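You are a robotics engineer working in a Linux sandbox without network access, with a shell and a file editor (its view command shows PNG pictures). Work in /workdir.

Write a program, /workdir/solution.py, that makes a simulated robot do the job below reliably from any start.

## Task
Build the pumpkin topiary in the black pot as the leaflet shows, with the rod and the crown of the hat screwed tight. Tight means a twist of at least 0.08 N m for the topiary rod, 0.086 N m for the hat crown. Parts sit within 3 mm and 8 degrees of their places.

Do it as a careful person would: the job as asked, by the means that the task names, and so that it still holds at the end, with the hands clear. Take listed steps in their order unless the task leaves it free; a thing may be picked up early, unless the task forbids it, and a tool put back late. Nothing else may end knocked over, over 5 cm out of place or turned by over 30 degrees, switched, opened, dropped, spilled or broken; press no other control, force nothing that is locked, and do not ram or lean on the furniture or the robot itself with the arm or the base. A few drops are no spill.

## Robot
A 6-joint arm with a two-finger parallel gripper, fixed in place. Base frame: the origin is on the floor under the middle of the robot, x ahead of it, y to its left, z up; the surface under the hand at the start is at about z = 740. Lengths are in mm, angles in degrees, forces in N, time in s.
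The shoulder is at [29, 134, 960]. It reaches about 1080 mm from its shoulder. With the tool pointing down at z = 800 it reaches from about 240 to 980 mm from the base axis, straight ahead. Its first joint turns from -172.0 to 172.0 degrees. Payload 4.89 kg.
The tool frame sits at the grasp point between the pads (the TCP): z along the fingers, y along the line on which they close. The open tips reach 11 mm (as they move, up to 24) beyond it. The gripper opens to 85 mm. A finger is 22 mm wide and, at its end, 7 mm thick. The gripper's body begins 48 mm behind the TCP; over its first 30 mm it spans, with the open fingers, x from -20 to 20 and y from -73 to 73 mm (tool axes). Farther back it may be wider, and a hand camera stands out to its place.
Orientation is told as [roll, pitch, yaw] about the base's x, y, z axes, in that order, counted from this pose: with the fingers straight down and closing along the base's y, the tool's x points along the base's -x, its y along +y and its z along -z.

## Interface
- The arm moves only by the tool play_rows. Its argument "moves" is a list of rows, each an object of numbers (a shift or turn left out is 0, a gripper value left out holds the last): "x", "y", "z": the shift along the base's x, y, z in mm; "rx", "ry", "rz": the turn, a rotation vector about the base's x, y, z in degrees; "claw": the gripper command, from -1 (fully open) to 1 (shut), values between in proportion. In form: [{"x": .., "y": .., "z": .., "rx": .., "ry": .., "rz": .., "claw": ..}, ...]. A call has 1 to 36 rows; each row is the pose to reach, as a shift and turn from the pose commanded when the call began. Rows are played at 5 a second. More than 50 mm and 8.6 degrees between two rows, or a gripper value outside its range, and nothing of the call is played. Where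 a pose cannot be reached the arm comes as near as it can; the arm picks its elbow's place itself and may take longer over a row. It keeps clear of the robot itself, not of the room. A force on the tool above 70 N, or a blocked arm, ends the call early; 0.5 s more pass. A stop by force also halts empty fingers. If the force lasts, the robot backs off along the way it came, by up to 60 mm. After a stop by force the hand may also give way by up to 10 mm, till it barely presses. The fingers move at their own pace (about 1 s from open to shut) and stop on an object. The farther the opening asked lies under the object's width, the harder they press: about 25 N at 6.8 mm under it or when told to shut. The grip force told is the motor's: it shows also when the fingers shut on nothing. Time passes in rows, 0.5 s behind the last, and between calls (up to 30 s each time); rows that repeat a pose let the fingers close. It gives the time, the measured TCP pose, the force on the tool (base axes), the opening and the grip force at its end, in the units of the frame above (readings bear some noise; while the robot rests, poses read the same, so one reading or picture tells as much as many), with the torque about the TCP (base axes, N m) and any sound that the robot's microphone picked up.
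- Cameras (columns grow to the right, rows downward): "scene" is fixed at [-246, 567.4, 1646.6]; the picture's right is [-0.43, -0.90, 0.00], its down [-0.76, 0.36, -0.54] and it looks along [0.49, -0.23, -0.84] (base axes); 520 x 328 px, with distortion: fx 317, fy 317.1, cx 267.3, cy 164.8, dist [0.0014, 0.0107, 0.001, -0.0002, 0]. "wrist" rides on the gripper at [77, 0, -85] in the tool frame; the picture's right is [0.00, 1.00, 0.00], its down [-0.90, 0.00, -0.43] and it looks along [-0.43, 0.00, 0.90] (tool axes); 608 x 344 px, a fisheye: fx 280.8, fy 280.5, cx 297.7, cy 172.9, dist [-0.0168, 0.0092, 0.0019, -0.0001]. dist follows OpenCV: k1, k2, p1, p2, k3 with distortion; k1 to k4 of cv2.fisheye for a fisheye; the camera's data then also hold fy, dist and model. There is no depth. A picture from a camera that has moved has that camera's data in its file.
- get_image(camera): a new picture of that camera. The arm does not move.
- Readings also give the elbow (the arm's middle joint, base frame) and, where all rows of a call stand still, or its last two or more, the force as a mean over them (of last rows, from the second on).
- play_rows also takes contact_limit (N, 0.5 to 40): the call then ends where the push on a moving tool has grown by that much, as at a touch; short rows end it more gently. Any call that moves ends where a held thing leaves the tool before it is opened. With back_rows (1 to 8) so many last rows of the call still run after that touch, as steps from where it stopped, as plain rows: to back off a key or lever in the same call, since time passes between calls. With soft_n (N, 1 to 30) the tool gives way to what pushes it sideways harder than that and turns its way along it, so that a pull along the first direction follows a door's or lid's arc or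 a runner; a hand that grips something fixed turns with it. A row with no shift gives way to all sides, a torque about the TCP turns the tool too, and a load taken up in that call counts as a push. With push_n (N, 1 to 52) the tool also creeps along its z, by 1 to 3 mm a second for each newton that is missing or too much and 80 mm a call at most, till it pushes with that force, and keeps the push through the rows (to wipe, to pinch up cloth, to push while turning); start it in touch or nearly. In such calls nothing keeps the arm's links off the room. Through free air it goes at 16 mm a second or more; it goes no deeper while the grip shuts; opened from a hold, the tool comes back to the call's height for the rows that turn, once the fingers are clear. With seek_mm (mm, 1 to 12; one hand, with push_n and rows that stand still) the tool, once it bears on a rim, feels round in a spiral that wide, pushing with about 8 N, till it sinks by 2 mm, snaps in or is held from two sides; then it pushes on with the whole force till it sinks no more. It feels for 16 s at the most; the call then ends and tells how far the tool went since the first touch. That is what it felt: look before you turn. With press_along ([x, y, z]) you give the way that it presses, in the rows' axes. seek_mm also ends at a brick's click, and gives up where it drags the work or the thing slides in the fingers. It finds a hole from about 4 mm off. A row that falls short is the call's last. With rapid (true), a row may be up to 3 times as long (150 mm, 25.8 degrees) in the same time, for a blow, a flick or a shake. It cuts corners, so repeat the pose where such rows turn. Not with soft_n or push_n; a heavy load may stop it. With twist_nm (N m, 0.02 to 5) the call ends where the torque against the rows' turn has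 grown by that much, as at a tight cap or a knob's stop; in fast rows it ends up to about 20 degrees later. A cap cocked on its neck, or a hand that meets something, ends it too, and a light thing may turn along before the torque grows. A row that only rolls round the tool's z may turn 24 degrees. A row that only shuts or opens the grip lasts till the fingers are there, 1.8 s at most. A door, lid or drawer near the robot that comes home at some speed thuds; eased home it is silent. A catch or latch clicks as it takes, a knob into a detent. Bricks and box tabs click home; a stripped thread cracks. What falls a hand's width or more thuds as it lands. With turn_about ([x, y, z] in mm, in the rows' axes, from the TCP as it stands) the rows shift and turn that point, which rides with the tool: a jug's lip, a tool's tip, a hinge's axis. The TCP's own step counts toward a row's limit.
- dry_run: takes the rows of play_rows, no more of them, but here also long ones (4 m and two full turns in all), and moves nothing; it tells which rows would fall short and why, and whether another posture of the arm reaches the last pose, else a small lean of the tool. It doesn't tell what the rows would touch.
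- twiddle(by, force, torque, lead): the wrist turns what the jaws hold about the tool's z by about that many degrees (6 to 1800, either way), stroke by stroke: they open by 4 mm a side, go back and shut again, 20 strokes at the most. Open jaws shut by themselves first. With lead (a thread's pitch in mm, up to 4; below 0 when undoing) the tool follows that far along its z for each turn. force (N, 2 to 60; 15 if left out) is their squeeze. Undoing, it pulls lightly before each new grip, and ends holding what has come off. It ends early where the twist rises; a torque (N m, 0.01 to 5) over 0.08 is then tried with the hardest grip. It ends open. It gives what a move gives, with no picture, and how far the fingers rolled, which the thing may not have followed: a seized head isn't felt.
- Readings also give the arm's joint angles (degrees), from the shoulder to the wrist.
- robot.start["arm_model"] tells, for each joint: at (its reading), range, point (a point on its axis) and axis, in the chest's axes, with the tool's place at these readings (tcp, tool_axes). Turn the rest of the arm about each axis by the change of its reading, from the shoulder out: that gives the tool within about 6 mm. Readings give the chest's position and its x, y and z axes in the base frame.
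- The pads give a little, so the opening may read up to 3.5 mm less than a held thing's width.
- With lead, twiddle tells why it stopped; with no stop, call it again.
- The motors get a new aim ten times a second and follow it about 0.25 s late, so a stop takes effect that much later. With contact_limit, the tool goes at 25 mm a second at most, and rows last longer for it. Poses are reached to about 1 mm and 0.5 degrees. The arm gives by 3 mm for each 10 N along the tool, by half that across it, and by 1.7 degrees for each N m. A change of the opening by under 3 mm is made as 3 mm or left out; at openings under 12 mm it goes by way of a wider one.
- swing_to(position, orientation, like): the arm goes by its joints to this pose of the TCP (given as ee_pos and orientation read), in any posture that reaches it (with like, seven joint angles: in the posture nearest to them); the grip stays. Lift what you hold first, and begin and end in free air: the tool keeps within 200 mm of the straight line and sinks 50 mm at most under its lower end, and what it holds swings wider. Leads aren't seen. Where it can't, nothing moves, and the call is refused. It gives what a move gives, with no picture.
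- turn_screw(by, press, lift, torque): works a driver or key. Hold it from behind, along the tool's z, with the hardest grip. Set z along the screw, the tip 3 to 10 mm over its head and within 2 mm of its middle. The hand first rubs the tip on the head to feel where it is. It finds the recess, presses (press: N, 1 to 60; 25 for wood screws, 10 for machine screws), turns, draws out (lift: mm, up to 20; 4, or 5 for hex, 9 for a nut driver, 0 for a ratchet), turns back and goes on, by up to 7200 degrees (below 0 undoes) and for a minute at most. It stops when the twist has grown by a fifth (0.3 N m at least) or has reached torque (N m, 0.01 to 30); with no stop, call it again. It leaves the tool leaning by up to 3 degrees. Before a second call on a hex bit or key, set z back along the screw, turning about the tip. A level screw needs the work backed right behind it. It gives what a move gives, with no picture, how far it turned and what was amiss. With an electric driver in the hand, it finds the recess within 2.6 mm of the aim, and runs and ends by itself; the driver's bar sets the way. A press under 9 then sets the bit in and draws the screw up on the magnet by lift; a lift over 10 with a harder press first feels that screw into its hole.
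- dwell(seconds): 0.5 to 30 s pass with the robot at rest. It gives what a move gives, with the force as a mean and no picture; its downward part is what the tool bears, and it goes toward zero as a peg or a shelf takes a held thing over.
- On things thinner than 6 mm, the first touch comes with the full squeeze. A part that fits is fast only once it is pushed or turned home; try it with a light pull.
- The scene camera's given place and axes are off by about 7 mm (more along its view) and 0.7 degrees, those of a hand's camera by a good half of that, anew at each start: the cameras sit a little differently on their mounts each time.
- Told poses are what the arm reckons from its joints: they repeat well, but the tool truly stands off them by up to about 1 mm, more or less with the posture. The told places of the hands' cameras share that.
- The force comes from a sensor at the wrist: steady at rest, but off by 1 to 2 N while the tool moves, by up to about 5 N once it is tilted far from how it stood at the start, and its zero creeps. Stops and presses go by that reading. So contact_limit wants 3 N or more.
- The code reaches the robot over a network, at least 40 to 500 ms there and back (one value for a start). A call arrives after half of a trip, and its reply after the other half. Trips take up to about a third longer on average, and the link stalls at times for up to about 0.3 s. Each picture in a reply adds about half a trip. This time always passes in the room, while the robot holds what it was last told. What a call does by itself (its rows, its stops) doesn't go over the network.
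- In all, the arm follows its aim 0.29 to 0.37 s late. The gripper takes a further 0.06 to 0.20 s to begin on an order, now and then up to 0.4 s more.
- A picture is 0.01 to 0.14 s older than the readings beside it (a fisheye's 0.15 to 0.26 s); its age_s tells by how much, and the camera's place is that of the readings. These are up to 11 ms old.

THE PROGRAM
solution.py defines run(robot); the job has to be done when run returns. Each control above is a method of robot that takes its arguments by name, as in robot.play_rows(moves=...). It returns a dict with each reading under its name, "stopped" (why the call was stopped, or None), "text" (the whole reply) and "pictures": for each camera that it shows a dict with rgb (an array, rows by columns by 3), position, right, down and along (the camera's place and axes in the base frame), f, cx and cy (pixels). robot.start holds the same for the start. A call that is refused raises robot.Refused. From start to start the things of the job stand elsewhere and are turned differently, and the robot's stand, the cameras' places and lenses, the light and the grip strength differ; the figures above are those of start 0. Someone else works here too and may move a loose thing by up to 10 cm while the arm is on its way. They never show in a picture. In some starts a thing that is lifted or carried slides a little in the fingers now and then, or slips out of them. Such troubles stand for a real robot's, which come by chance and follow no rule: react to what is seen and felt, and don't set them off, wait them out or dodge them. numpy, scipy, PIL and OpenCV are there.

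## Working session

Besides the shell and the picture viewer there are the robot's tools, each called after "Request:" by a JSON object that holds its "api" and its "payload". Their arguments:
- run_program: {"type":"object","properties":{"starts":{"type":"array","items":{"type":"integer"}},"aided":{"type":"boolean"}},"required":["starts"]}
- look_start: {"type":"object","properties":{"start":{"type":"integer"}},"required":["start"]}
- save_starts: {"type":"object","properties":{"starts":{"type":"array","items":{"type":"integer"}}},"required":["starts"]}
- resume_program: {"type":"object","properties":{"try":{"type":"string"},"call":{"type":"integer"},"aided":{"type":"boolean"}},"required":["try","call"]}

Start 0 reads:
time_s: 0.0
ee_pos: [424.9, 221.3, 1114.6]
orientation: [-0.1, -0.1, 0.0]
contact_force: [0.0, 0.0, 0.0]
wrist_torque: [0.0, 0.0, 0.0]
grip_width: 85.1
grip_force: 0.1
joint angles: [13.0, -11.8, 0.0, 104.6, 93.0, 90.1, 13.0]
elbow: [-26.2, -13.2, 1376.0]
chest position: [-0.0, -0.0, 960.0]
chest axes: [[1.0, 0.0, 0.0], [0.0, 1.0, 0.0], [0.0, 0.0, 1.0]]
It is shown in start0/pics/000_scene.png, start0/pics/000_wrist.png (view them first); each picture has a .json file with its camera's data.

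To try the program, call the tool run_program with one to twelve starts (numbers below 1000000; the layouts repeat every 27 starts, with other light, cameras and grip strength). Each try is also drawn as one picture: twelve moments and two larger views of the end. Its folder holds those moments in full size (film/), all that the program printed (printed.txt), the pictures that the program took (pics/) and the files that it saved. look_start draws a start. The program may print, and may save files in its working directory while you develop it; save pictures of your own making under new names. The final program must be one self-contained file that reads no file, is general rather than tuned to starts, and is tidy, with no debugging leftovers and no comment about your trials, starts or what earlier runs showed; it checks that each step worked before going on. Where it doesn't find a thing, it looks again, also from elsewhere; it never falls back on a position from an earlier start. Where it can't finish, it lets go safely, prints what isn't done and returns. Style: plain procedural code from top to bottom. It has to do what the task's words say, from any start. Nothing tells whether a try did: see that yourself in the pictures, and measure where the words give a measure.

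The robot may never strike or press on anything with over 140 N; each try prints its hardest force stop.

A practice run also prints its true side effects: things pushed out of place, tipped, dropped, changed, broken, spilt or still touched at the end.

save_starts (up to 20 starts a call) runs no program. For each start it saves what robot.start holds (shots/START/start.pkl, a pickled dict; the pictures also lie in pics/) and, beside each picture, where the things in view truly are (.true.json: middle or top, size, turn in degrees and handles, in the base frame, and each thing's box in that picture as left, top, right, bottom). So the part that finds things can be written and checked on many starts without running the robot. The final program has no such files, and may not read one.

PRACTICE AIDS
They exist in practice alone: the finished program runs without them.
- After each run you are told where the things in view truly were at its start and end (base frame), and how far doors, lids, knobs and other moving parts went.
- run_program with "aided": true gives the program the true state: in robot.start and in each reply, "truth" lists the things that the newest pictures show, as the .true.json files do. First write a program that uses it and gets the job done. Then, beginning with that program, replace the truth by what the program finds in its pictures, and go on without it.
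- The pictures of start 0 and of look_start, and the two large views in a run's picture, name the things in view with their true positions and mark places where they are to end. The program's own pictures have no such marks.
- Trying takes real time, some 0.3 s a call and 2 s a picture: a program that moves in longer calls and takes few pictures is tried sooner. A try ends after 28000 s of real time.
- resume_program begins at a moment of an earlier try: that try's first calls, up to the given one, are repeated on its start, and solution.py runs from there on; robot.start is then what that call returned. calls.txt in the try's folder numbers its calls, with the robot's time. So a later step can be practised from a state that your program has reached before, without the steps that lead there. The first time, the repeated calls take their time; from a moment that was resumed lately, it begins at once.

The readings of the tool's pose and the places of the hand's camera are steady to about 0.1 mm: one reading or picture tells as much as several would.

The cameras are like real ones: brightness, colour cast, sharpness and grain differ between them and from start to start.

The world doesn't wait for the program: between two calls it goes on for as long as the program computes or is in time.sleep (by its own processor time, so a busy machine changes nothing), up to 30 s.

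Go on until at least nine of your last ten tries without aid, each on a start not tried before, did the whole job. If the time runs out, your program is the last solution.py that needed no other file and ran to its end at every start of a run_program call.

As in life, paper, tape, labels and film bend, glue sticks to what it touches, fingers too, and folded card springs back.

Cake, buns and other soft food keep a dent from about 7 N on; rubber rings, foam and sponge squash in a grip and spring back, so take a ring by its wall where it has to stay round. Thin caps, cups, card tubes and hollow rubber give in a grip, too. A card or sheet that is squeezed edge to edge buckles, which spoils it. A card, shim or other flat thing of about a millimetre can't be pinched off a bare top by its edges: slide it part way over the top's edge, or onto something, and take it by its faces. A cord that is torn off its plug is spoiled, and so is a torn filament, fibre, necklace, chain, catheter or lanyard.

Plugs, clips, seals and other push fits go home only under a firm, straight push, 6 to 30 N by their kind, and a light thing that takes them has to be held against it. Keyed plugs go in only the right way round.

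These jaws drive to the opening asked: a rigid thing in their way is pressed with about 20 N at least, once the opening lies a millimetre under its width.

```bash
cd /workdir; ls -laR . | head -50; cat start0/pics/*.json
```

```text
.:
total 16
drwxr-xr-x  4 agent agent 4096 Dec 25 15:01 .
drwxr-xr-x 22 root  root  4096 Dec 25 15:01 ..
drwxr-xr-x  2 agent agent 4096 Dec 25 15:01 pics
drwxr-xr-x  3 agent agent 4096 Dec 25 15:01 start0

./pics:
total 8
drwxr-xr-x 2 agent agent 4096 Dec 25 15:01 .
drwxr-xr-x 4 agent agent 4096 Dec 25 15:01 ..

./start0:
total 12
drwxr-xr-x 3 agent agent 4096 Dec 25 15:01 .
drwxr-xr-x 4 agent agent 4096 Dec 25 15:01 ..
drwxr-xr-x 2 agent agent 4096 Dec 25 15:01 pics

./start0/pics:
total 560
drwxr-xr-x 2 agent agent   4096 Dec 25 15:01 .
drwxr-xr-x 3 agent agent   4096 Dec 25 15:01 ..
-rw-r--r-- 1 agent agent    274 Jan  1  1970 000_scene.json
-rw-r--r-- 1 agent agent 252000 Jan  1  1970 000_scene.png
-rw-r--r-- 1 agent agent    272 Jan  1  1970 000_wrist.json
-rw-r--r-- 1 agent agent 300027 Jan  1  1970 000_wrist.png
{"position": [-246.0, 567.4, 1646.6], "right": [-0.4293, -0.9032, 0.0], "down": [-0.7615, 0.362, -0.5377], "along": [0.4856, -0.2308, -0.8431], "f": 317.0, "cx": 267.3, "cy": 164.8, "fy": 317.1, "dist": [0.0014, 0.0107, 0.001, -0.0002, 0], "model": "radial", "age_s": 0.052}{"position": [347.9, 221.7, 1198.5], "right": [0.0013, 1.0, -0.0013], "down": [0.9024, -0.0006, 0.4308], "along": [0.4308, -0.0018, -0.9024], "f": 280.8, "cx": 297.7, "cy": 172.9, "fy": 280.5, "dist": [-0.0168, 0.0092, 0.0019, -0.0001], "model": "fisheye", "age_s": 0.156}
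```

View /workdir/start0/pics/000_scene.png

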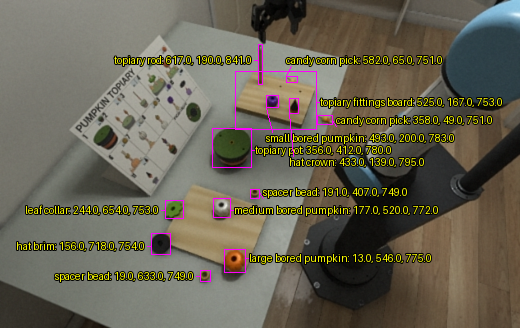

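View /workdir/start0/pics/000_wrist.png

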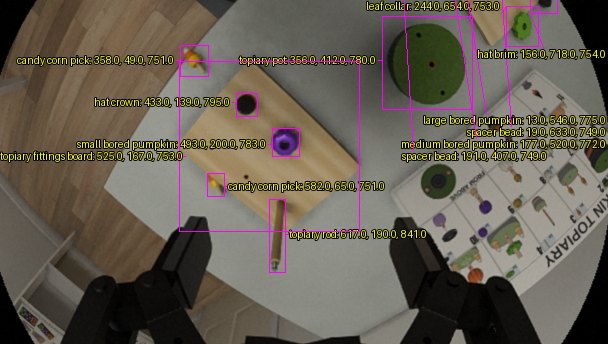

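Request:
{"api": "save_starts", "payload": {"starts": [0,1,2,3,4,5,6,7,8,9,10,11,12,13]}}

```text
shots/0: start.pkl, pics/000_scene.true.json, pics/000_wrist.true.json
shots/1: start.pkl, pics/000_scene.true.json, pics/000_wrist.true.json
shots/2: start.pkl, pics/000_scene.true.json, pics/000_wrist.true.json
shots/3: start.pkl, pics/000_scene.true.json, pics/000_wrist.true.json
shots/4: start.pkl, pics/000_scene.true.json, pics/000_wrist.true.json
shots/5: start.pkl, pics/000_scene.true.json, pics/000_wrist.true.json
shots/6: start.pkl, pics/000_scene.true.json, pics/000_wrist.true.json
shots/7: start.pkl, pics/000_scene.true.json, pics/000_wrist.true.json
shots/8: start.pkl, pics/000_scene.true.json, pics/000_wrist.true.json
shots/9: start.pkl, pics/000_scene.true.json, pics/000_wrist.true.json
shots/10: start.pkl, pics/000_scene.true.json, pics/000_wrist.true.json
shots/11: start.pkl, pics/000_scene.true.json, pics/000_wrist.true.json
shots/12: start.pkl, pics/000_scene.true.json, pics/000_wrist.true.json
shots/13: start.pkl, pics/000_scene.true.json, pics/000_wrist.true.json
```

Request:
{"api": "look_start", "payload": {"start": 1}}

```text
time_s: 0.0
ee_pos: [389.8, 214.5, 1024.8]
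orientation: [0.0, 0.2, -0.1]
contact_force: [0.0, 0.0, 0.0]
wrist_torque: [0.0, 0.0, 0.0]
grip_width: 85.2
grip_force: 0.0
joint angles: [13.1, -14.6, 0.0, 120.0, 105.2, 89.9, 13.2]
elbow: [-46.0, -17.1, 1371.0]
chest position: [-0.0, -0.1, 960.1]
chest axes: [[1.0, 0.0, 0.0], [0.0, 1.0, 0.0], [0.0, 0.0, 1.0]]
pictures: runs/002_start1/pics/000_scene.png, runs/002_start1/pics/000_wrist.png
```

```bash
cd /workdir; ls shots/0 shots/0/pics; cat shots/0/pics/000_scene.true.json; echo; cat shots/0/pics/000_wrist.true.json; python3 -c "
import pickle
s=pickle.load(open('shots/0/start.pkl','rb'))
for k,v in s.items():
    if k!='pictures': print(k, v)
print({k:(v if k!='rgb' else v.shape) for k,v in s['pictures']['wrist'].items()})
"; nproc; free -g; python3 -c "import cv2,scipy,numpy;print(cv2.__version__,scipy.__version__,numpy.__version__)"; pip list 2>/dev/null
```

```text
shots/0:
pics
start.pkl

shots/0/pics:
000_scene.json
000_scene.png
000_scene.true.json
000_wrist.json
000_wrist.png
000_wrist.true.json
{"time_s": 0.0, "things": [{"name": "topiary pot", "centre": [356.0, 412.0, 780.0], "size": [121.0, 122.0, 80.0], "yaw": -150.0, "tilt": 0, "foot_top_z": [740.0, 820.0], "box": [212, 128, 251, 167]}, {"name": "leaf collar", "centre": [244.0, 654.0, 753.0], "size": [56.0, 56.0, 10.0], "yaw": -70.0, "tilt": 16, "foot_top_z": [737.0, 768.0], "box": [165, 200, 183, 218]}, {"name": "large bored pumpkin", "centre": [13.0, 546.0, 775.0], "size": [60.0, 60.0, 46.0], "yaw": -150.0, "tilt": 0, "foot_top_z": [752.0, 798.0], "box": [224, 249, 245, 272]}, {"name": "spacer bead", "centre": [19.0, 633.0, 749.0], "size": [27.0, 27.0, 18.0], "yaw": -40.0, "tilt": 0, "foot_top_z": [740.0, 758.0], "box": [200, 270, 210, 281]}, {"name": "medium bored pumpkin", "centre": [177.0, 520.0, 772.0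], "size": [52.0, 52.0, 40.0], "yaw": 122.0, "tilt": 0, "foot_top_z": [752.0, 792.0], "box": [213, 198, 230, 217]}, {"name": "spacer bead", "centre": [191.0, 407.0, 749.0], "size": [27.0, 27.0, 18.0], "yaw": -22.0, "tilt": 180, "foot_top_z": [740.0, 758.0], "box": [250, 189, 259, 198]}, {"name": "small bored pumpkin", "centre": [493.0, 200.0, 783.0], "size": [44.0, 44.0, 34.0], "yaw": -45.0, "tilt": 0, "foot_top_z": [766.0, 800.0], "box": [266, 95, 278, 107]}, {"name": "hat brim", "centre": [156.0, 718.0, 754.0], "size": [57.0, 57.0, 9.0], "yaw": -144.0, "tilt": 20, "foot_top_z": [740.0, 767.0], "box": [151, 233, 170, 254]}, {"name": "candy corn pick", "centre": [582.0, 65.0, 751.0], "size": [23.0, 23.0, 60.0], "yaw": -66.0, "tilt": 104, "foot_top_z": [731.0, 772.0], "box": [286, 76, 297, 82]}, {"name": "candy corn pick", "centre": [358.0, 49.0, 751.0], "size": [23.0, 23.0, 60.0], "yaw": -29.0, "tilt": 104, "foot_top_z": [729.0, 774.0], "box": [317, 115, 332, 124]}, {"name": "topiary rod", "centre": [617.0, 190.0, 841.0], "size": [14.0, 14.0, 194.0], "yaw": -45.0, "tilt": 0, "foot_top_z": [744.0, 938.0], "box": [258, 44, 262, 84]}, {"name": "hat crown", "centre": [433.0, 139.0, 795.0], "size": [32.0, 32.0, 58.0], "yaw": -45.0, "tilt": 0, "foot_top_z": [766.0, 824.0], "box": [289, 98, 298, 113]}, {"name": "topiary fittings board", "centre": [525.0, 167.0, 753.0], "size": [199.0, 259.0, 26.0], "yaw": -45.0, "tilt": 0, "foot_top_z": [740.0, 766.0], "box": [235, 71, 316, 129]}]}
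{"time_s": 0.0, "things": [{"name": "topiary pot", "centre": [356.0, 412.0, 780.0], "size": [121.0, 122.0, 80.0], "yaw": -150.0, "tilt": 0, "foot_top_z": [740.0, 820.0], "box": [382, 16, 472, 109]}, {"name": "leaf collar", "centre": [244.0, 654.0, 753.0], "size": [56.0, 56.0, 10.0], "yaw": -70.0, "tilt": 16, "foot_top_z": [737.0, 768.0], "box": [506, 6, 538, 46]}, {"name": "large bored pumpkin", "centre": [13.0, 546.0, 775.0], "size": [60.0, 60.0, 46.0], "yaw": -150.0, "tilt": 0, "foot_top_z": [752.0, 798.0], "box": [456, -118, 517, -70]}, {"name": "spacer bead", "centre": [19.0, 633.0, 749.0], "size": [27.0, 27.0, 18.0], "yaw": -40.0, "tilt": 0, "foot_top_z": [740.0, 758.0], "box": [497, -92, 526, -64]}, {"name": "medium bored pumpkin", "centre": [177.0, 520.0, 772.0], "size": [52.0, 52.0, 40.0], "yaw": 122.0, "tilt": 0, "foot_top_z": [752.0, 792.0], "box": [454, -49, 499, -5]}, {"name": "spacer bead", "centre": [191.0, 407.0, 749.0], "size": [27.0, 27.0, 18.0], "yaw": -22.0, "tilt": 180, "foot_top_z": [740.0, 758.0], "box": [402, -42, 425, -22]}, {"name": "small bored pumpkin", "centre": [493.0, 200.0, 783.0], "size": [44.0, 44.0, 34.0], "yaw": -45.0, "tilt": 0, "foot_top_z": [766.0, 800.0], "box": [272, 128, 299, 156]}, {"name": "hat brim", "centre": [156.0, 718.0, 754.0], "size": [57.0, 57.0, 9.0], "yaw": -144.0, "tilt": 20, "foot_top_z": [740.0, 767.0], "box": [530, -25, 557, 13]}, {"name": "candy corn pick", "centre": [582.0, 65.0, 751.0], "size": [23.0, 23.0, 60.0], "yaw": -66.0, "tilt": 104, "foot_top_z": [731.0, 772.0], "box": [207, 173, 224, 196]}, {"name": "candy corn pick", "centre": [358.0, 49.0, 751.0], "size": [23.0, 23.0, 60.0], "yaw": -29.0, "tilt": 104, "foot_top_z": [729.0, 774.0], "box": [180, 45, 208, 76]}, {"name": "topiary rod", "centre": [617.0, 190.0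, 841.0], "size": [14.0, 14.0, 194.0], "yaw": -45.0, "tilt": 0, "foot_top_z": [744.0, 938.0], "box": [269, 199, 285, 272]}, {"name": "hat crown", "centre": [433.0, 139.0, 795.0], "size": [32.0, 32.0, 58.0], "yaw": -45.0, "tilt": 0, "foot_top_z": [766.0, 824.0], "box": [236, 93, 257, 116]}, {"name": "topiary fittings board", "centre": [525.0, 167.0, 753.0], "size": [199.0, 259.0, 26.0], "yaw": -45.0, "tilt": 0, "foot_top_z": [740.0, 766.0], "box": [179, 61, 359, 231]}]}stopped None
text time_s: 0.0
ee_pos: [424.9, 221.3, 1114.6]
orientation: [-0.1, -0.1, 0.0]
contact_force: [0.0, 0.0, 0.0]
wrist_torque: [0.0, 0.0, 0.0]
grip_width: 85.1
grip_force: 0.1
joint angles: [13.0, -11.8, 0.0, 104.6, 93.0, 90.1, 13.0]
elbow: [-26.2, -13.2, 1376.0]
chest position: [-0.0, -0.0, 960.0]
chest axes: [[1.0, 0.0, 0.0], [0.0, 1.0, 0.0], [0.0, 0.0, 1.0]]
time_s 0.0
ee_pos [424.9, 221.3, 1114.6]
orientation [-0.1, -0.1, 0.0]
contact_force [0.0, 0.0, 0.0]
wrist_torque [0.0, 0.0, 0.0]
grip_width 85.1
grip_force 0.1
joint angles [13.0, -11.8, 0.0, 104.6, 93.0, 90.1, 13.0]
elbow [-26.2, -13.2, 1376.0]
chest position [-0.0, -0.0, 960.0]
chest axes [[1.0, 0.0, 0.0], [0.0, 1.0, 0.0], [0.0, 0.0, 1.0]]
arm_model {'at': [12.98, -11.77, 0.0, 104.63, 92.96, 90.1, 13.01], 'range': [[-170.0, 170.0], [-95.0, 112.0], [0.0, 0.0], [2.0, 164.0], [-66.0, 273.0], [-170.0, 170.0], [-175.0, 175.0]], 'point': [[60.0, 0.0, 0.0], [29.0, 134.5, 0.0], [29.0, 134.5, 0.0], [-26.1, -12.7, 416.1], [355.5, 75.3, 396.5], [326.9, 199.0, 396.5], [424.6, 221.4, 296.7]], 'axis': [[0.0, 0.0, 1.0], [-0.2246, 0.9744, 0.0], [0.0, 0.0, 0.0], [-0.2246, 0.9744, 0.0], [0.2246, -0.9744, 0.0], [-0.9744, -0.2246, -0.0018], [0.0022, -0.0013, -1.0]], 'slides': [False, False, False, False, False, False, False], 'tcp': [424.9, 221.2, 154.7], 'tool_axes':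 [[-1.0, 0.0005, -0.0022], [0.0005, 1.0, -0.0013], [0.0022, -0.0013, -1.0]]}
{'position': array([ 347.9,  221.7, 1198.5]), 'right': array([ 0.0013,  1.    , -0.0013]), 'down': array([ 9.024e-01, -6.000e-04,  4.308e-01]), 'along': array([ 0.4308, -0.0018, -0.9024]), 'f': 280.8, 'cx': 297.7, 'cy': 172.9, 'fy': 280.5, 'dist': array([-0.0168,  0.0092,  0.0019, -0.0001]), 'model': 'fisheye', 'age_s': 0.156, 'rgb': (344, 608, 3)}
2
               total        used        free      shared  buff/cache   available
Mem:               3           0           3           0           0           3
Swap:              0           0           0
4.12.0 1.16.1 2.3.5
```

View /workdir/runs/002_start1/pics/000_scene.png

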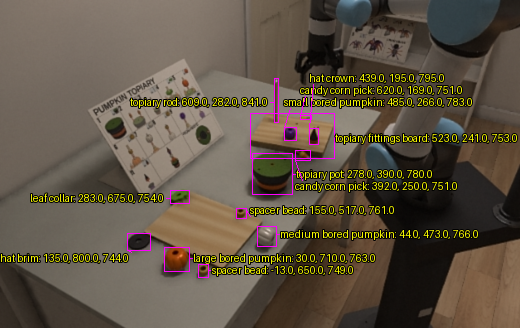

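Request:
{"api": "save_starts", "payload": {"starts": [14,15,16,17,18,19,20,21,22,23,24,25,26]}}

```text
shots/14: start.pkl, pics/000_scene.true.json, pics/000_wrist.true.json
shots/15: start.pkl, pics/000_scene.true.json, pics/000_wrist.true.json
shots/16: start.pkl, pics/000_scene.true.json, pics/000_wrist.true.json
shots/17: start.pkl, pics/000_scene.true.json, pics/000_wrist.true.json
shots/18: start.pkl, pics/000_scene.true.json, pics/000_wrist.true.json
shots/19: start.pkl, pics/000_scene.true.json, pics/000_wrist.true.json
shots/20: start.pkl, pics/000_scene.true.json, pics/000_wrist.true.json
shots/21: start.pkl, pics/000_scene.true.json, pics/000_wrist.true.json
shots/22: start.pkl, pics/000_scene.true.json, pics/000_wrist.true.json
shots/23: start.pkl, pics/000_scene.true.json, pics/000_wrist.true.json
shots/24: start.pkl, pics/000_scene.true.json, pics/000_wrist.true.json
shots/25: start.pkl, pics/000_scene.true.json, pics/000_wrist.true.json
shots/26: start.pkl, pics/000_scene.true.json, pics/000_wrist.true.json
```

```bash
cd /workdir; mkdir -p dev; cat > dev/mont.py <<'E'
import cv2, numpy as np, sys
def montage(files, out, cols=3, scale=1.0, labels=None):
    ims=[cv2.imread(f) if isinstance(f,str) else f for f in files]
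    ims=[cv2.resize(i,None,fx=scale,fy=scale,interpolation=cv2.INTER_CUBIC) if scale!=1 else i.copy() for i in ims]
    h=max(i.shape[0] for i in ims); w=max(i.shape[1] for i in ims)
    rows=(len(ims)+cols-1)//cols
    M=np.zeros((rows*h,cols*w,3),np.uint8)
    for k,i in enumerate(ims):
        if labels: cv2.putText(i,str(labels[k]),(3,14),0,0.5,(0,255,255),1)
        M[k//cols*h:k//cols*h+i.shape[0],k%cols*w:k%cols*w+i.shape[1]]=i
    cv2.imwrite(out,M)
E
python3 -c "
import sys; sys.path.insert(0,'dev')
from mont import *
montage([f'shots/{i}/pics/000_scene.png' for i in range(12)],'dev/m1.png',3,labels=list(range(12)))
montage([f'shots/{i}/pics/000_wrist.png' for i in range(12)],'dev/m2.png',3,labels=list(range(12)))
"
```

```text
(no output)
```

View /workdir/dev/m1.png

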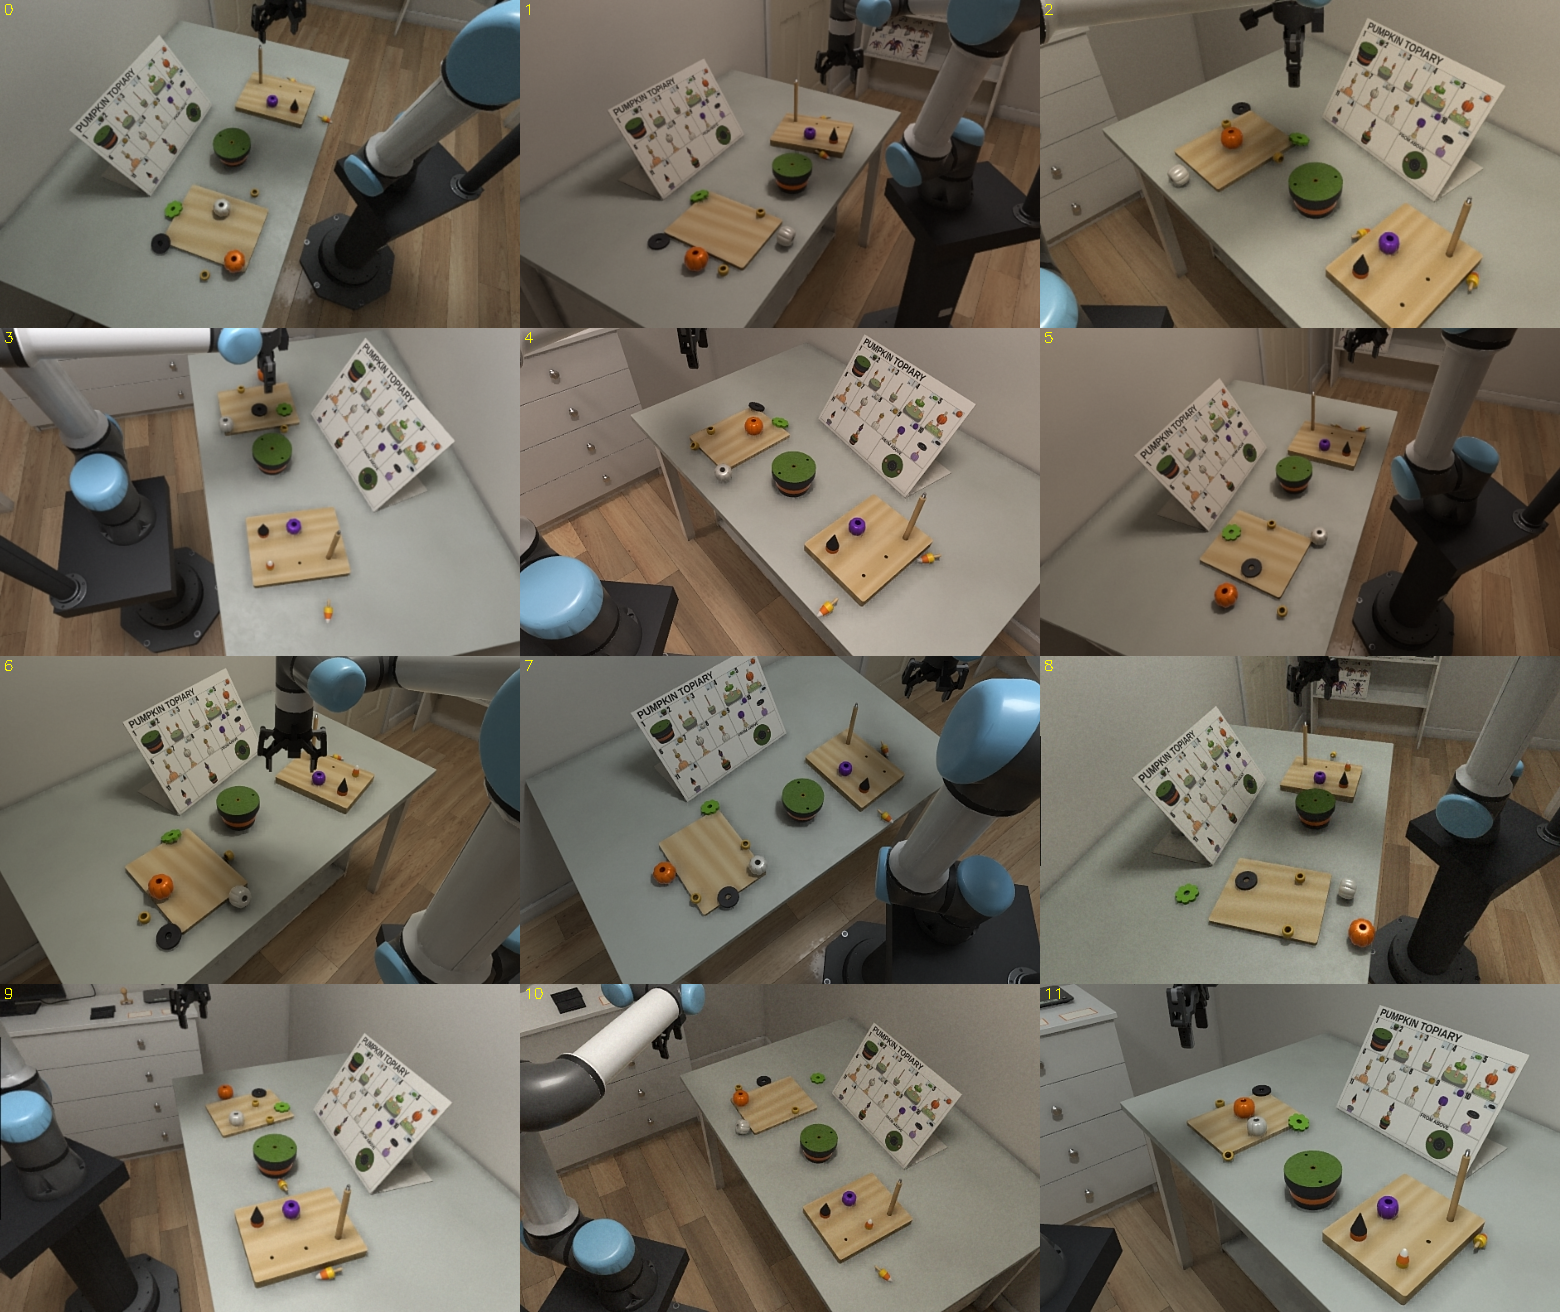

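View /workdir/dev/m2.png

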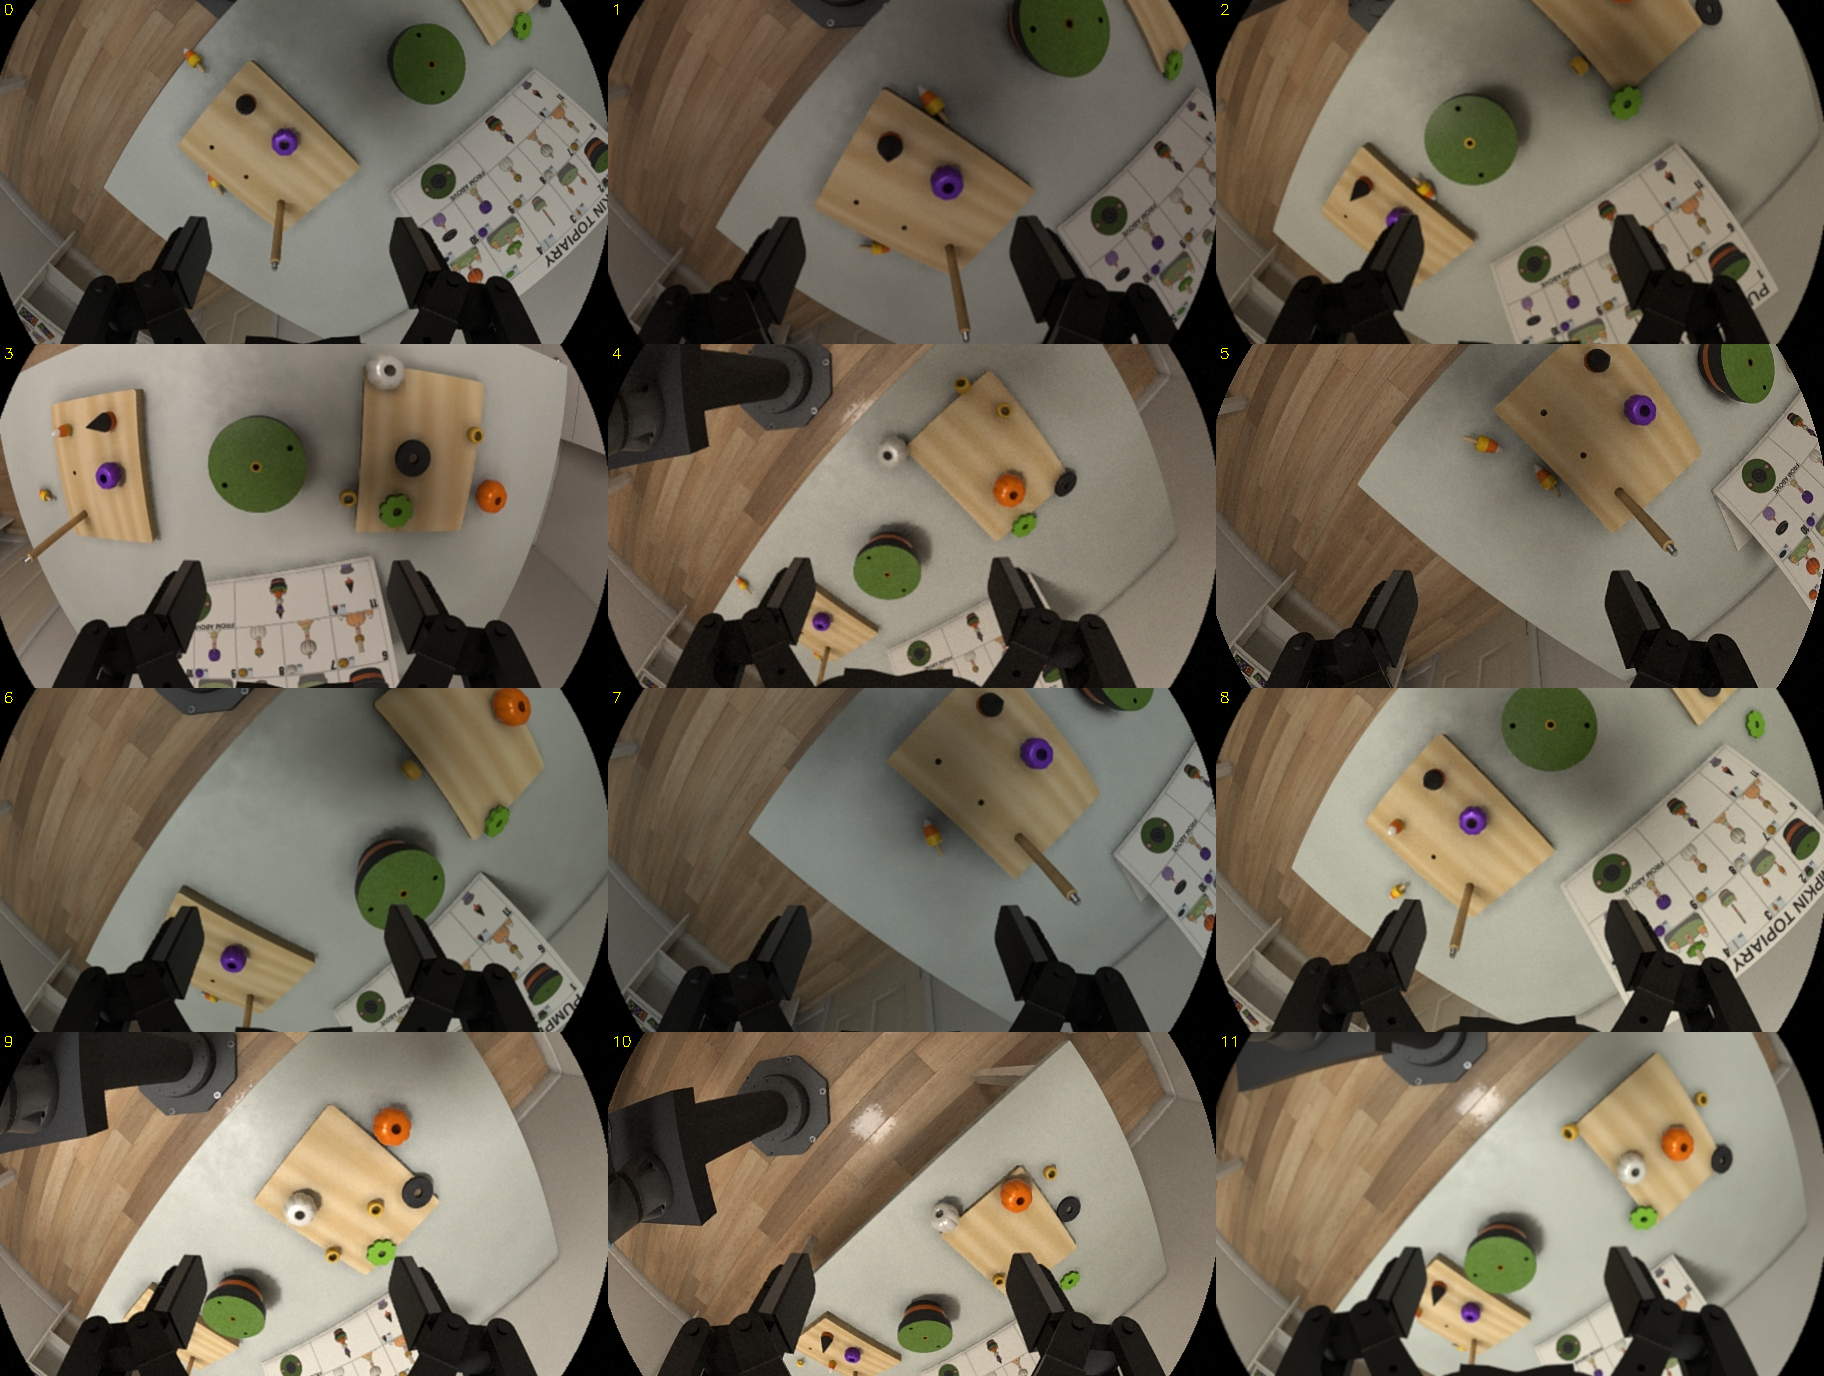

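```bash
cd /workdir; python3 -c "
import json,pickle
import numpy as np
from collections import defaultdict
D=defaultdict(list)
for i in range(27):
    T={}
    for c in ('scene','wrist'):
        for t in json.load(open(f'shots/{i}/pics/000_{c}.true.json'))['things']:
            T[(t['name'],tuple(t['centre']))]=t
    for (n,c),t in T.items(): D[n].append((i,t))
for n in D:
    print(n, D[n][0][1]['size'])
    print('  '+'; '.join(f\"{i}:{int(t['centre'][0])},{int(t['centre'][1])},{int(t['centre'][2])} y{int(t['yaw'])} t{t['tilt']}\" for i,t in D[n]))
print(set((n,tuple(t['size'])) for n in D for i,t in D[n]))
for i in range(27):
    s=pickle.load(open(f'shots/{i}/start.pkl','rb'))
    print(i,s['ee_pos'],s['orientation'],s['chest position'],s['pictures']['scene']['position'],s['pictures']['scene']['f'],s['pictures']['wrist']['f'],s['pictures']['wrist']['rgb'].shape)
"
```

```text
topiary pot [121.0, 122.0, 80.0]
  0:356,412,780 y-150 t0; 1:278,390,780 y107 t0; 2:426,427,780 y-165 t0; 3:494,149,780 y-61 t0; 4:399,502,780 y-141 t0; 5:389,370,780 y52 t0; 6:528,466,780 y118 t0; 7:343,390,780 y-157 t0; 8:363,326,780 y93 t0; 9:512,354,780 y-156 t0; 10:428,599,780 y-138 t0; 11:517,309,780 y-68 t0; 12:318,543,780 y-102 t0; 13:357,494,780 y17 t0; 14:366,356,780 y-67 t0; 15:323,542,780 y93 t0; 16:424,442,780 y111 t0; 17:270,381,780 y49 t0; 18:362,407,780 y-71 t0; 19:372,595,780 y92 t0; 20:431,395,780 y-48 t0; 21:403,445,780 y78 t0; 22:392,325,780 y102 t0; 23:561,394,780 y46 t0; 24:402,454,780 y-9 t0; 25:340,327,780 y-180 t0; 26:423,500,780 y146 t0
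leaf collar [56.0, 56.0, 10.0]
  0:244,654,753 y-70 t16; 1:283,675,754 y-31 t20; 2:381,653,753 y146 t18; 3:580,354,757 y-14 t0; 4:336,770,753 y-56 t17; 5:274,627,757 y-88 t0; 6:444,649,756 y50 t23; 7:303,668,752 y-1 t15; 8:288,754,745 y110 t0; 9:400,627,757 y160 t0; 10:349,966,745 y-39 t0; 11:461,579,754 y-14 t20; 12:245,709,757 y-44 t0; 13:286,663,757 y-51 t0; 14:277,562,757 y-43 t0; 15:357,778,745 y139 t0; 16:376,696,745 y-150 t0; 17:300,723,745 y179 t0; 18:364,681,752 y57 t15; 19:335,746,755 y-135 t22; 20:357,634,745 y150 t0; 21:396,653,757 y151 t0; 22:349,543,755 y-62 t23; 23:482,659,745 y-1 t0; 24:302,606,757 y-31 t0; 25:289,584,757 y109 t0; 26:352,709,757 y-45 t0
large bored pumpkin [60.0, 60.0, 46.0]
  0:13,546,775 y-150 t0; 1:30,710,763 y113 t0; 2:204,628,775 y143 t0; 3:548,534,763 y87 t0; 4:256,717,775 y124 t0; 5:87,694,763 y135 t0; 6:264,633,775 y20 t0; 7:74,735,763 y-81 t0; 8:-31,451,763 y82 t180; 9:171,613,763 y-5 t0; 10:108,751,775 y-116 t0; 11:309,609,775 y53 t0; 12:2,613,775 y143 t0; 13:45,694,768 y41 t24; 14:124,497,775 y136 t0; 15:52,671,775 y170 t0; 16:217,713,775 y-136 t0; 17:119,718,763 y-154 t0; 18:270,656,775 y-144 t0; 19:119,803,775 y56 t0; 20:40,646,763 y-82 t0; 21:225,624,775 y134 t0; 22:141,607,775 y-9 t0; 23:294,652,775 y161 t0; 24:25,622,763 y-167 t0; 25:134,569,775 y139 t0; 26:128,724,763 y-28 t0
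spacer bead [27.0, 27.0, 18.0]
  0:19,633,749 y-40 t0; 0:191,407,749 y-22 t180; 1:-13,650,749 y-104 t0; 1:155,517,761 y-135 t0; 2:175,706,761 y152 t0; 2:330,576,754 y-139 t86; 3:447,476,761 y146 t0; 3:562,275,749 y79 t0; 4:118,698,761 y-98 t0; 4:81,627,754 y-122 t41; 5:-8,578,749 y-123 t0; 5:248,509,761 y144 t0; 6:194,660,749 y127 t0; 6:380,482,754 y-133 t94; 7:18,631,761 y158 t0; 7:190,534,761 y-60 t0; 8:57,590,761 y-34 t0; 8:173,491,761 y-93 t0; 9:307,601,761 y-130 t0; 9:399,536,761 y-34 t0; 10:71,827,749 y-45 t0; 10:311,756,761 y-69 t0; 11:225,668,749 y-139 t0; 11:305,421,754 y-150 t42; 12:70,805,749 y-122 t0; 12:164,624,761 y-39 t0; 13:189,715,761 y-107 t0; 13:172,563,761 y39 t0; 14:32,547,754 y63 t86; 14:228,472,761 y25 t0; 15:67,801,749 y162 t0; 15:230,632,754 y91 t86; 16:131,736,749 y145 t0; 16:252,572,761 y-47 t0; 17:61,652,749 y-73 t0; 17:216,420,749 y-73 t180; 18:187,673,761 y67 t0; 18:313,591,761 y-13 t0; 19:-16,738,749 y22 t180; 19:212,694,761 y-45 t0; 20:168,600,761 y-133 t0; 20:105,417,749 y142 t180; 21:103,556,754 y-36 t86; 21:308,547,761 y-30 t0; 22:219,550,761 y87 t0; 22:296,436,749 y120 t180; 23:265,518,761 y-97 t0; 23:378,558,761 y-145 t0; 24:105,572,761 y-112 t0; 24:169,456,761 y-9 t0; 25:25,568,761 y126 t0; 25:205,498,761 y-135 t0; 26:220,668,761 y8 t0; 26:356,606,749 y-76 t0
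medium bored pumpkin [52.0, 52.0, 40.0]
  0:177,520,772 y122 t0; 1:44,473,766 y-39 t98; 2:91,495,766 y124 t98; 3:371,315,772 y143 t0; 4:195,513,763 y-66 t19; 5:150,396,760 y-158 t0; 6:245,442,766 y-79 t62; 7:129,486,772 y129 t0; 8:81,409,766 y99 t98; 9:305,477,772 y112 t0; 10:155,626,766 y-86 t62; 11:358,526,772 y113 t0; 12:49,492,766 y-48 t98; 13:119,530,772 y-46 t0; 14:216,357,766 y-138 t98; 15:119,594,772 y-26 t0; 16:166,484,772 y101 t0; 17:86,427,772 y63 t0; 18:204,508,772 y142 t0; 19:57,640,765 y-78 t27; 20:184,481,772 y120 t0; 21:227,480,772 y-110 t0; 22:160,429,772 y-66 t0; 23:305,434,772 y-173 t0; 24:65,451,766 y98 t98; 25:130,474,772 y-45 t0; 26:251,492,764 y145 t26
small bored pumpkin [44.0, 44.0, 34.0]
  0:493,200,783 y-45 t0; 1:485,266,783 y-33 t0; 2:576,285,783 y-46 t0; 3:504,-100,783 y-93 t0; 4:571,340,783 y-45 t0; 5:491,203,783 y-45 t0; 6:674,225,783 y-34 t0; 7:486,272,783 y-42 t0; 8:501,221,783 y-47 t0; 9:633,203,783 y-45 t0; 10:562,415,783 y-45 t0; 11:671,240,783 y-43 t0; 12:456,309,783 y-45 t0; 13:521,291,783 y-54 t0; 14:532,169,783 y-44 t0; 15:553,363,783 y-42 t0; 16:576,287,783 y-46 t0; 17:494,212,783 y-43 t0; 18:573,280,783 y-49 t0; 19:527,380,783 y-45 t0; 20:527,238,783 y-45 t0; 21:598,238,783 y-45 t0; 22:566,213,783 y-51 t0; 23:671,246,783 y-45 t0; 24:527,238,783 y-45 t0; 25:534,241,783 y-49 t0; 26:607,294,783 y-40 t0
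hat brim [57.0, 57.0, 9.0]
  0:156,718,754 y-144 t20; 1:135,800,744 y-68 t0; 2:203,805,744 y73 t0; 3:494,371,757 y-154 t0; 4:247,848,755 y-108 t24; 5:136,610,757 y67 t0; 6:149,594,751 y-67 t13; 7:35,549,757 y-139 t0; 8:241,612,757 y-56 t0; 9:279,676,757 y-1 t0; 10:150,895,744 y-152 t0; 11:334,741,757 y26 t0; 12:13,746,744 y-64 t0; 13:-17,635,751 y-131 t15; 14:199,684,757 y170 t0; 15:128,866,752 y144 t17; 16:45,634,744 y132 t0; 17:107,566,757 y40 t0; 18:117,724,744 y-22 t0; 19:254,827,757 y109 t0; 20:168,774,744 y53 t0; 21:306,700,757 y-32 t0; 22:190,721,744 y137 t0; 23:362,721,756 y6 t26; 24:172,767,744 y147 t0; 25:184,750,751 y-77 t14; 26:192,591,757 y142 t0
candy corn pick [23.0, 23.0, 60.0]
  0:582,65,751 y-66 t104; 0:358,49,751 y-29 t104; 1:620,169,751 y165 t104; 1:392,250,751 y-47 t104; 2:738,220,751 y147 t104; 2:529,332,751 y125 t104; 3:541,-333,752 y154 t104; 3:418,-195,776 y-93 t0; 4:750,284,751 y-74 t104; 4:503,133,751 y-68 t104; 5:604,86,751 y-47 t104; 5:550,-5,751 y-13 t104; 6:830,152,751 y-5 t104; 6:712,103,776 y-34 t0; 7:617,143,751 y95 t104; 7:349,138,752 y-18 t104; 8:648,60,751 y-131 t104; 8:511,93,776 y-47 t0; 9:768,107,751 y-46 t104; 9:566,293,751 y52 t104; 10:633,344,776 y-45 t0; 10:693,220,751 y13 t104; 11:848,195,751 y142 t104; 11:690,113,776 y-43 t0; 12:693,228,752 y59 t104; 12:396,479,752 y-64 t104; 13:591,137,751 y168 t104; 13:336,201,751 y87 t104; 14:672,-20,751 y-147 t104; 14:549,42,776 y-44 t0; 15:628,297,776 y-42 t0; 15:574,237,776 y-42 t0; 16:722,143,751 y49 t104; 16:504,60,752 y92 t104; 17:635,114,751 y-50 t104; 17:512,85,776 y-43 t0; 18:640,205,776 y-49 t0; 18:580,152,776 y-49 t0; 19:653,279,751 y145 t104; 19:370,387,751 y56 t104; 20:677,160,751 y-68 t104; 20:541,111,776 y-45 t0; 21:689,92,751 y-43 t104; 21:443,136,751 y-96 t104; 22:629,135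,776 y-51 t0; 22:567,85,776 y-51 t0; 23:818,153,752 y124 t104; 23:613,16,751 y145 t104; 24:705,180,751 y-27 t104; 24:458,28,752 y-35 t104; 25:633,87,751 y92 t104; 25:395,96,751 y-5 t104; 26:683,230,776 y-40 t0; 26:631,169,776 y-40 t0
topiary rod [14.0, 14.0, 194.0]
  0:617,190,841 y-45 t0; 1:609,282,841 y-33 t0; 2:700,272,841 y-46 t0; 3:578,-200,841 y-93 t0; 4:695,328,841 y-45 t0; 5:615,192,841 y-45 t0; 6:798,238,841 y-34 t0; 7:610,268,841 y-42 t0; 8:625,206,841 y-47 t0; 9:757,192,841 y-45 t0; 10:686,404,841 y-45 t0; 11:795,234,841 y-43 t0; 12:580,298,841 y-45 t0; 13:642,261,841 y-54 t0; 14:656,161,841 y-44 t0; 15:677,359,841 y-42 t0; 16:700,274,841 y-46 t0; 17:618,205,841 y-43 t0; 18:696,261,841 y-49 t0; 19:651,369,841 y-45 t0; 20:651,228,841 y-45 t0; 21:721,228,841 y-45 t0; 22:688,189,841 y-51 t0; 23:795,236,841 y-45 t0; 24:651,228,841 y-45 t0; 25:657,221,841 y-49 t0; 26:731,294,841 y-40 t0
hat crown [32.0, 32.0, 58.0]
  0:433,139,795 y-45 t0; 1:439,195,795 y-33 t0; 2:515,226,795 y-46 t0; 3:419,-95,795 y-93 t0; 4:510,280,795 y-45 t0; 5:431,143,795 y-45 t0; 6:626,155,795 y-34 t0; 7:430,208,795 y-42 t0; 8:439,163,795 y-47 t0; 9:573,143,795 y-45 t0; 10:502,355,795 y-45 t0; 11:614,177,795 y-43 t0; 12:396,249,795 y-45 t0; 13:452,242,795 y-54 t0; 14:473,108,795 y-44 t0; 15:496,300,795 y-42 t0; 16:515,228,795 y-46 t0; 17:435,150,795 y-43 t0; 18:510,223,795 y-49 t0; 19:467,320,795 y-45 t0; 20:467,178,795 y-45 t0; 21:537,178,795 y-45 t0; 22:500,160,795 y-51 t0; 23:611,186,795 y-45 t0; 24:467,178,795 y-45 t0; 25:470,186,795 y-49 t0; 26:552,230,795 y-40 t0
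topiary fittings board [199.0, 259.0, 26.0]
  0:525,167,753 y-45 t0; 1:523,241,753 y-33 t0; 5:523,170,753 y-45 t0; 6:712,199,753 y-34 t0; 7:520,241,753 y-42 t0; 8:532,187,753 y-47 t0; 13:547,254,753 y-54 t0; 15:587,332,753 y-42 t0; 16:607,254,753 y-46 t0; 19:559,347,753 y-45 t0; 20:559,206,753 y-45 t0; 21:629,206,753 y-45 t0; 22:595,177,753 y-51 t0; 24:559,206,753 y-45 t0; 26:641,264,753 y-40 t0
topiary parts board [199.0, 259.0, 12.0]
  2:212,623,746 y-45 t0; 3:490,390,746 y-90 t0; 4:212,694,746 y-45 t0; 6:318,587,746 y-45 t0; 9:300,563,746 y-37 t0; 11:318,587,746 y-45 t0; 12:125,655,746 y-39 t0; 14:183,532,746 y-43 t0; 17:141,552,746 y-45 t0; 18:212,623,746 y-45 t0; 23:322,578,746 y-43 t0; 25:154,569,746 y-45 t0
topiary leaflet [420.0, 193.0, 265.0]
  2:650,660,873 y-51 t0; 3:806,141,873 y-79 t0; 8:560,582,873 y-46 t0; 17:597,570,873 y-47 t0; 21:658,640,873 y-50 t0
{('candy corn pick', (23.0, 23.0, 60.0)), ('leaf collar', (56.0, 56.0, 10.0)), ('topiary rod', (14.0, 14.0, 194.0)), ('topiary pot', (121.0, 122.0, 80.0)), ('small bored pumpkin', (44.0, 44.0, 34.0)), ('topiary parts board', (199.0, 259.0, 12.0)), ('medium bored pumpkin', (52.0, 52.0, 40.0)), ('topiary fittings board', (199.0, 259.0, 26.0)), ('hat crown', (32.0, 32.0, 58.0)), ('hat brim', (57.0, 57.0, 9.0)), ('large bored pumpkin', (60.0, 60.0, 46.0)), ('topiary leaflet', (420.0, 193.0, 265.0)), ('spacer bead', (27.0, 27.0, 18.0))}
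0 [424.9, 221.3, 1114.6] [-0.1, -0.1, 0.0] [-0.0, -0.0, 960.0] [-246.   567.4 1646.6] 317.0 280.8 (344, 608, 3)
1 [389.8, 214.5, 1024.8] [0.0, 0.2, -0.1] [-0.0, -0.1, 960.1] [-766.3  697.5 1609.1] 446.2 280.8 (344, 608, 3)
2 [382.3, 484.6, 1068.4] [0.0, 0.0, 0.1] [0.2, 0.1, 959.9] [ 411.8 -265.  1510.1] 435.1 280.8 (344, 608, 3)
3 [482.9, 199.1, 1056.6] [0.0, 0.0, 0.0] [-0.1, -0.2, 959.8] [ 351.3 -492.6 1677. ] 358.6 280.8 (344, 608, 3)
4 [175.3, 532.3, 1123.6] [0.0, 0.0, 0.0] [0.1, 0.0, 960.0] [ 423.9 -240.3 1561.4] 380.9 280.8 (344, 608, 3)
5 [559.2, 35.2, 1056.3] [0.0, 0.0, 0.0] [0.1, -0.0, 960.0] [-319.4  655.  1552.6] 316.4 280.8 (344, 608, 3)
6 [421.7, 327.1, 1018.8] [0.0, 0.1, 0.0] [-0.0, -0.2, 960.0] [-247.1  368.7 1518.9] 370.1 280.8 (344, 608, 3)
7 [550.7, 102.5, 1040.9] [0.0, 0.0, 0.0] [0.0, -0.0, 960.1] [-252.   353.3 1691.4] 361.3 280.8 (344, 608, 3)
8 [456.5, 280.8, 1088.9] [0.0, -0.1, 0.1] [0.0, 0.1, 959.7] [-298.5  751.4 1446.8] 331.7 280.8 (344, 608, 3)
9 [188.4, 474.8, 1080.9] [0.0, 0.0, 0.0] [0.3, 0.1, 960.2] [ 838.3 -289.6 1425.1] 340.8 280.8 (344, 608, 3)
10 [-5.3, 560.8, 1125.5] [0.0, -0.1, 0.0] [0.0, 0.1, 960.0] [ 573.3 -351.5 1891.6] 446.2 280.8 (344, 608, 3)
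11 [302.9, 332.2, 1100.5] [0.0, 0.0, 0.0] [-0.1, 0.0, 960.0] [ 566.2 -416.9 1404.9] 446.2 280.8 (344, 608, 3)
12 [-43.4, 452.2, 1042.1] [0.0, 0.0, -0.1] [0.1, -0.1, 960.1] [ 503.3 -226.3 1589.3] 367.1 280.8 (344, 608, 3)
13 [478.4, 233.0, 1020.1] [0.1, 0.0, 0.0] [-0.0, 0.1, 960.3] [-362.4  518.2 1552.3] 355.7 280.8 (344, 608, 3)
14 [193.4, 467.7, 1051.1] [0.1, 0.0, -0.1] [0.0, -0.1, 960.1] [ 632.4 -482.7 1496.2] 355.6 280.8 (344, 608, 3)
15 [419.7, 242.8, 1044.7] [0.0, 0.0, 0.0] [-0.0, 0.0, 960.1] [-440.2  612.  1482.4] 400.4 280.8 (344, 608, 3)
16 [596.5, 63.8, 1021.7] [0.0, 0.0, 0.0] [0.1, 0.0, 959.9] [-321.6  429.7 1560.3] 373.2 280.8 (344, 608, 3)
17 [330.5, 444.5, 1078.9] [0.0, 0.0, 0.0] [0.1, 0.1, 960.0] [-391.   498.3 1508.6] 373.9 280.8 (344, 608, 3)
18 [149.5, 407.0, 1056.3] [0.0, -0.1, 0.0] [-0.1, 0.1, 960.1] [ 660.5 -220.8 1534.1] 373.5 280.8 (344, 608, 3)
19 [299.5, 341.3, 1022.2] [0.1, -0.1, 0.1] [-0.1, 0.1, 959.9] [-478.3  621.6 1395.9] 360.0 280.8 (344, 608, 3)
20 [518.5, 223.9, 1090.7] [0.0, 0.0, 0.0] [-0.0, 0.0, 960.0] [ 601.4 -349.4 1435.8] 397.8 280.8 (344, 608, 3)
21 [514.1, 360.4, 1102.9] [0.0, 0.0, 0.0] [-0.0, 0.1, 960.0] [-144.3  598.3 1650. ] 332.5 280.8 (344, 608, 3)
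22 [593.1, -7.5, 1058.8] [0.0, 0.0, -0.1] [0.0, 0.1, 959.9] [-380.8  576.6 1939.3] 446.2 280.8 (344, 608, 3)
23 [471.6, 377.8, 1109.5] [0.0, 0.0, 0.0] [-0.1, 0.1, 960.0] [-476.6  810.  1594. ] 446.2 280.8 (344, 608, 3)
24 [560.4, 8.9, 1104.1] [0.0, 0.0, 0.0] [-0.1, -0.0, 960.0] [-253.   512.7 1680.1] 313.8 280.8 (344, 608, 3)
25 [190.5, 547.3, 1082.3] [0.0, 0.0, 0.0] [0.2, -0.0, 959.9] [ 782.2 -545.2 1754. ] 446.2 280.8 (344, 608, 3)
26 [597.8, 78.7, 1092.3] [0.0, 0.0, -0.1] [0.1, 0.0, 960.0] [-275.8  533.4 1569.8] 336.1 280.8 (344, 608, 3)
```

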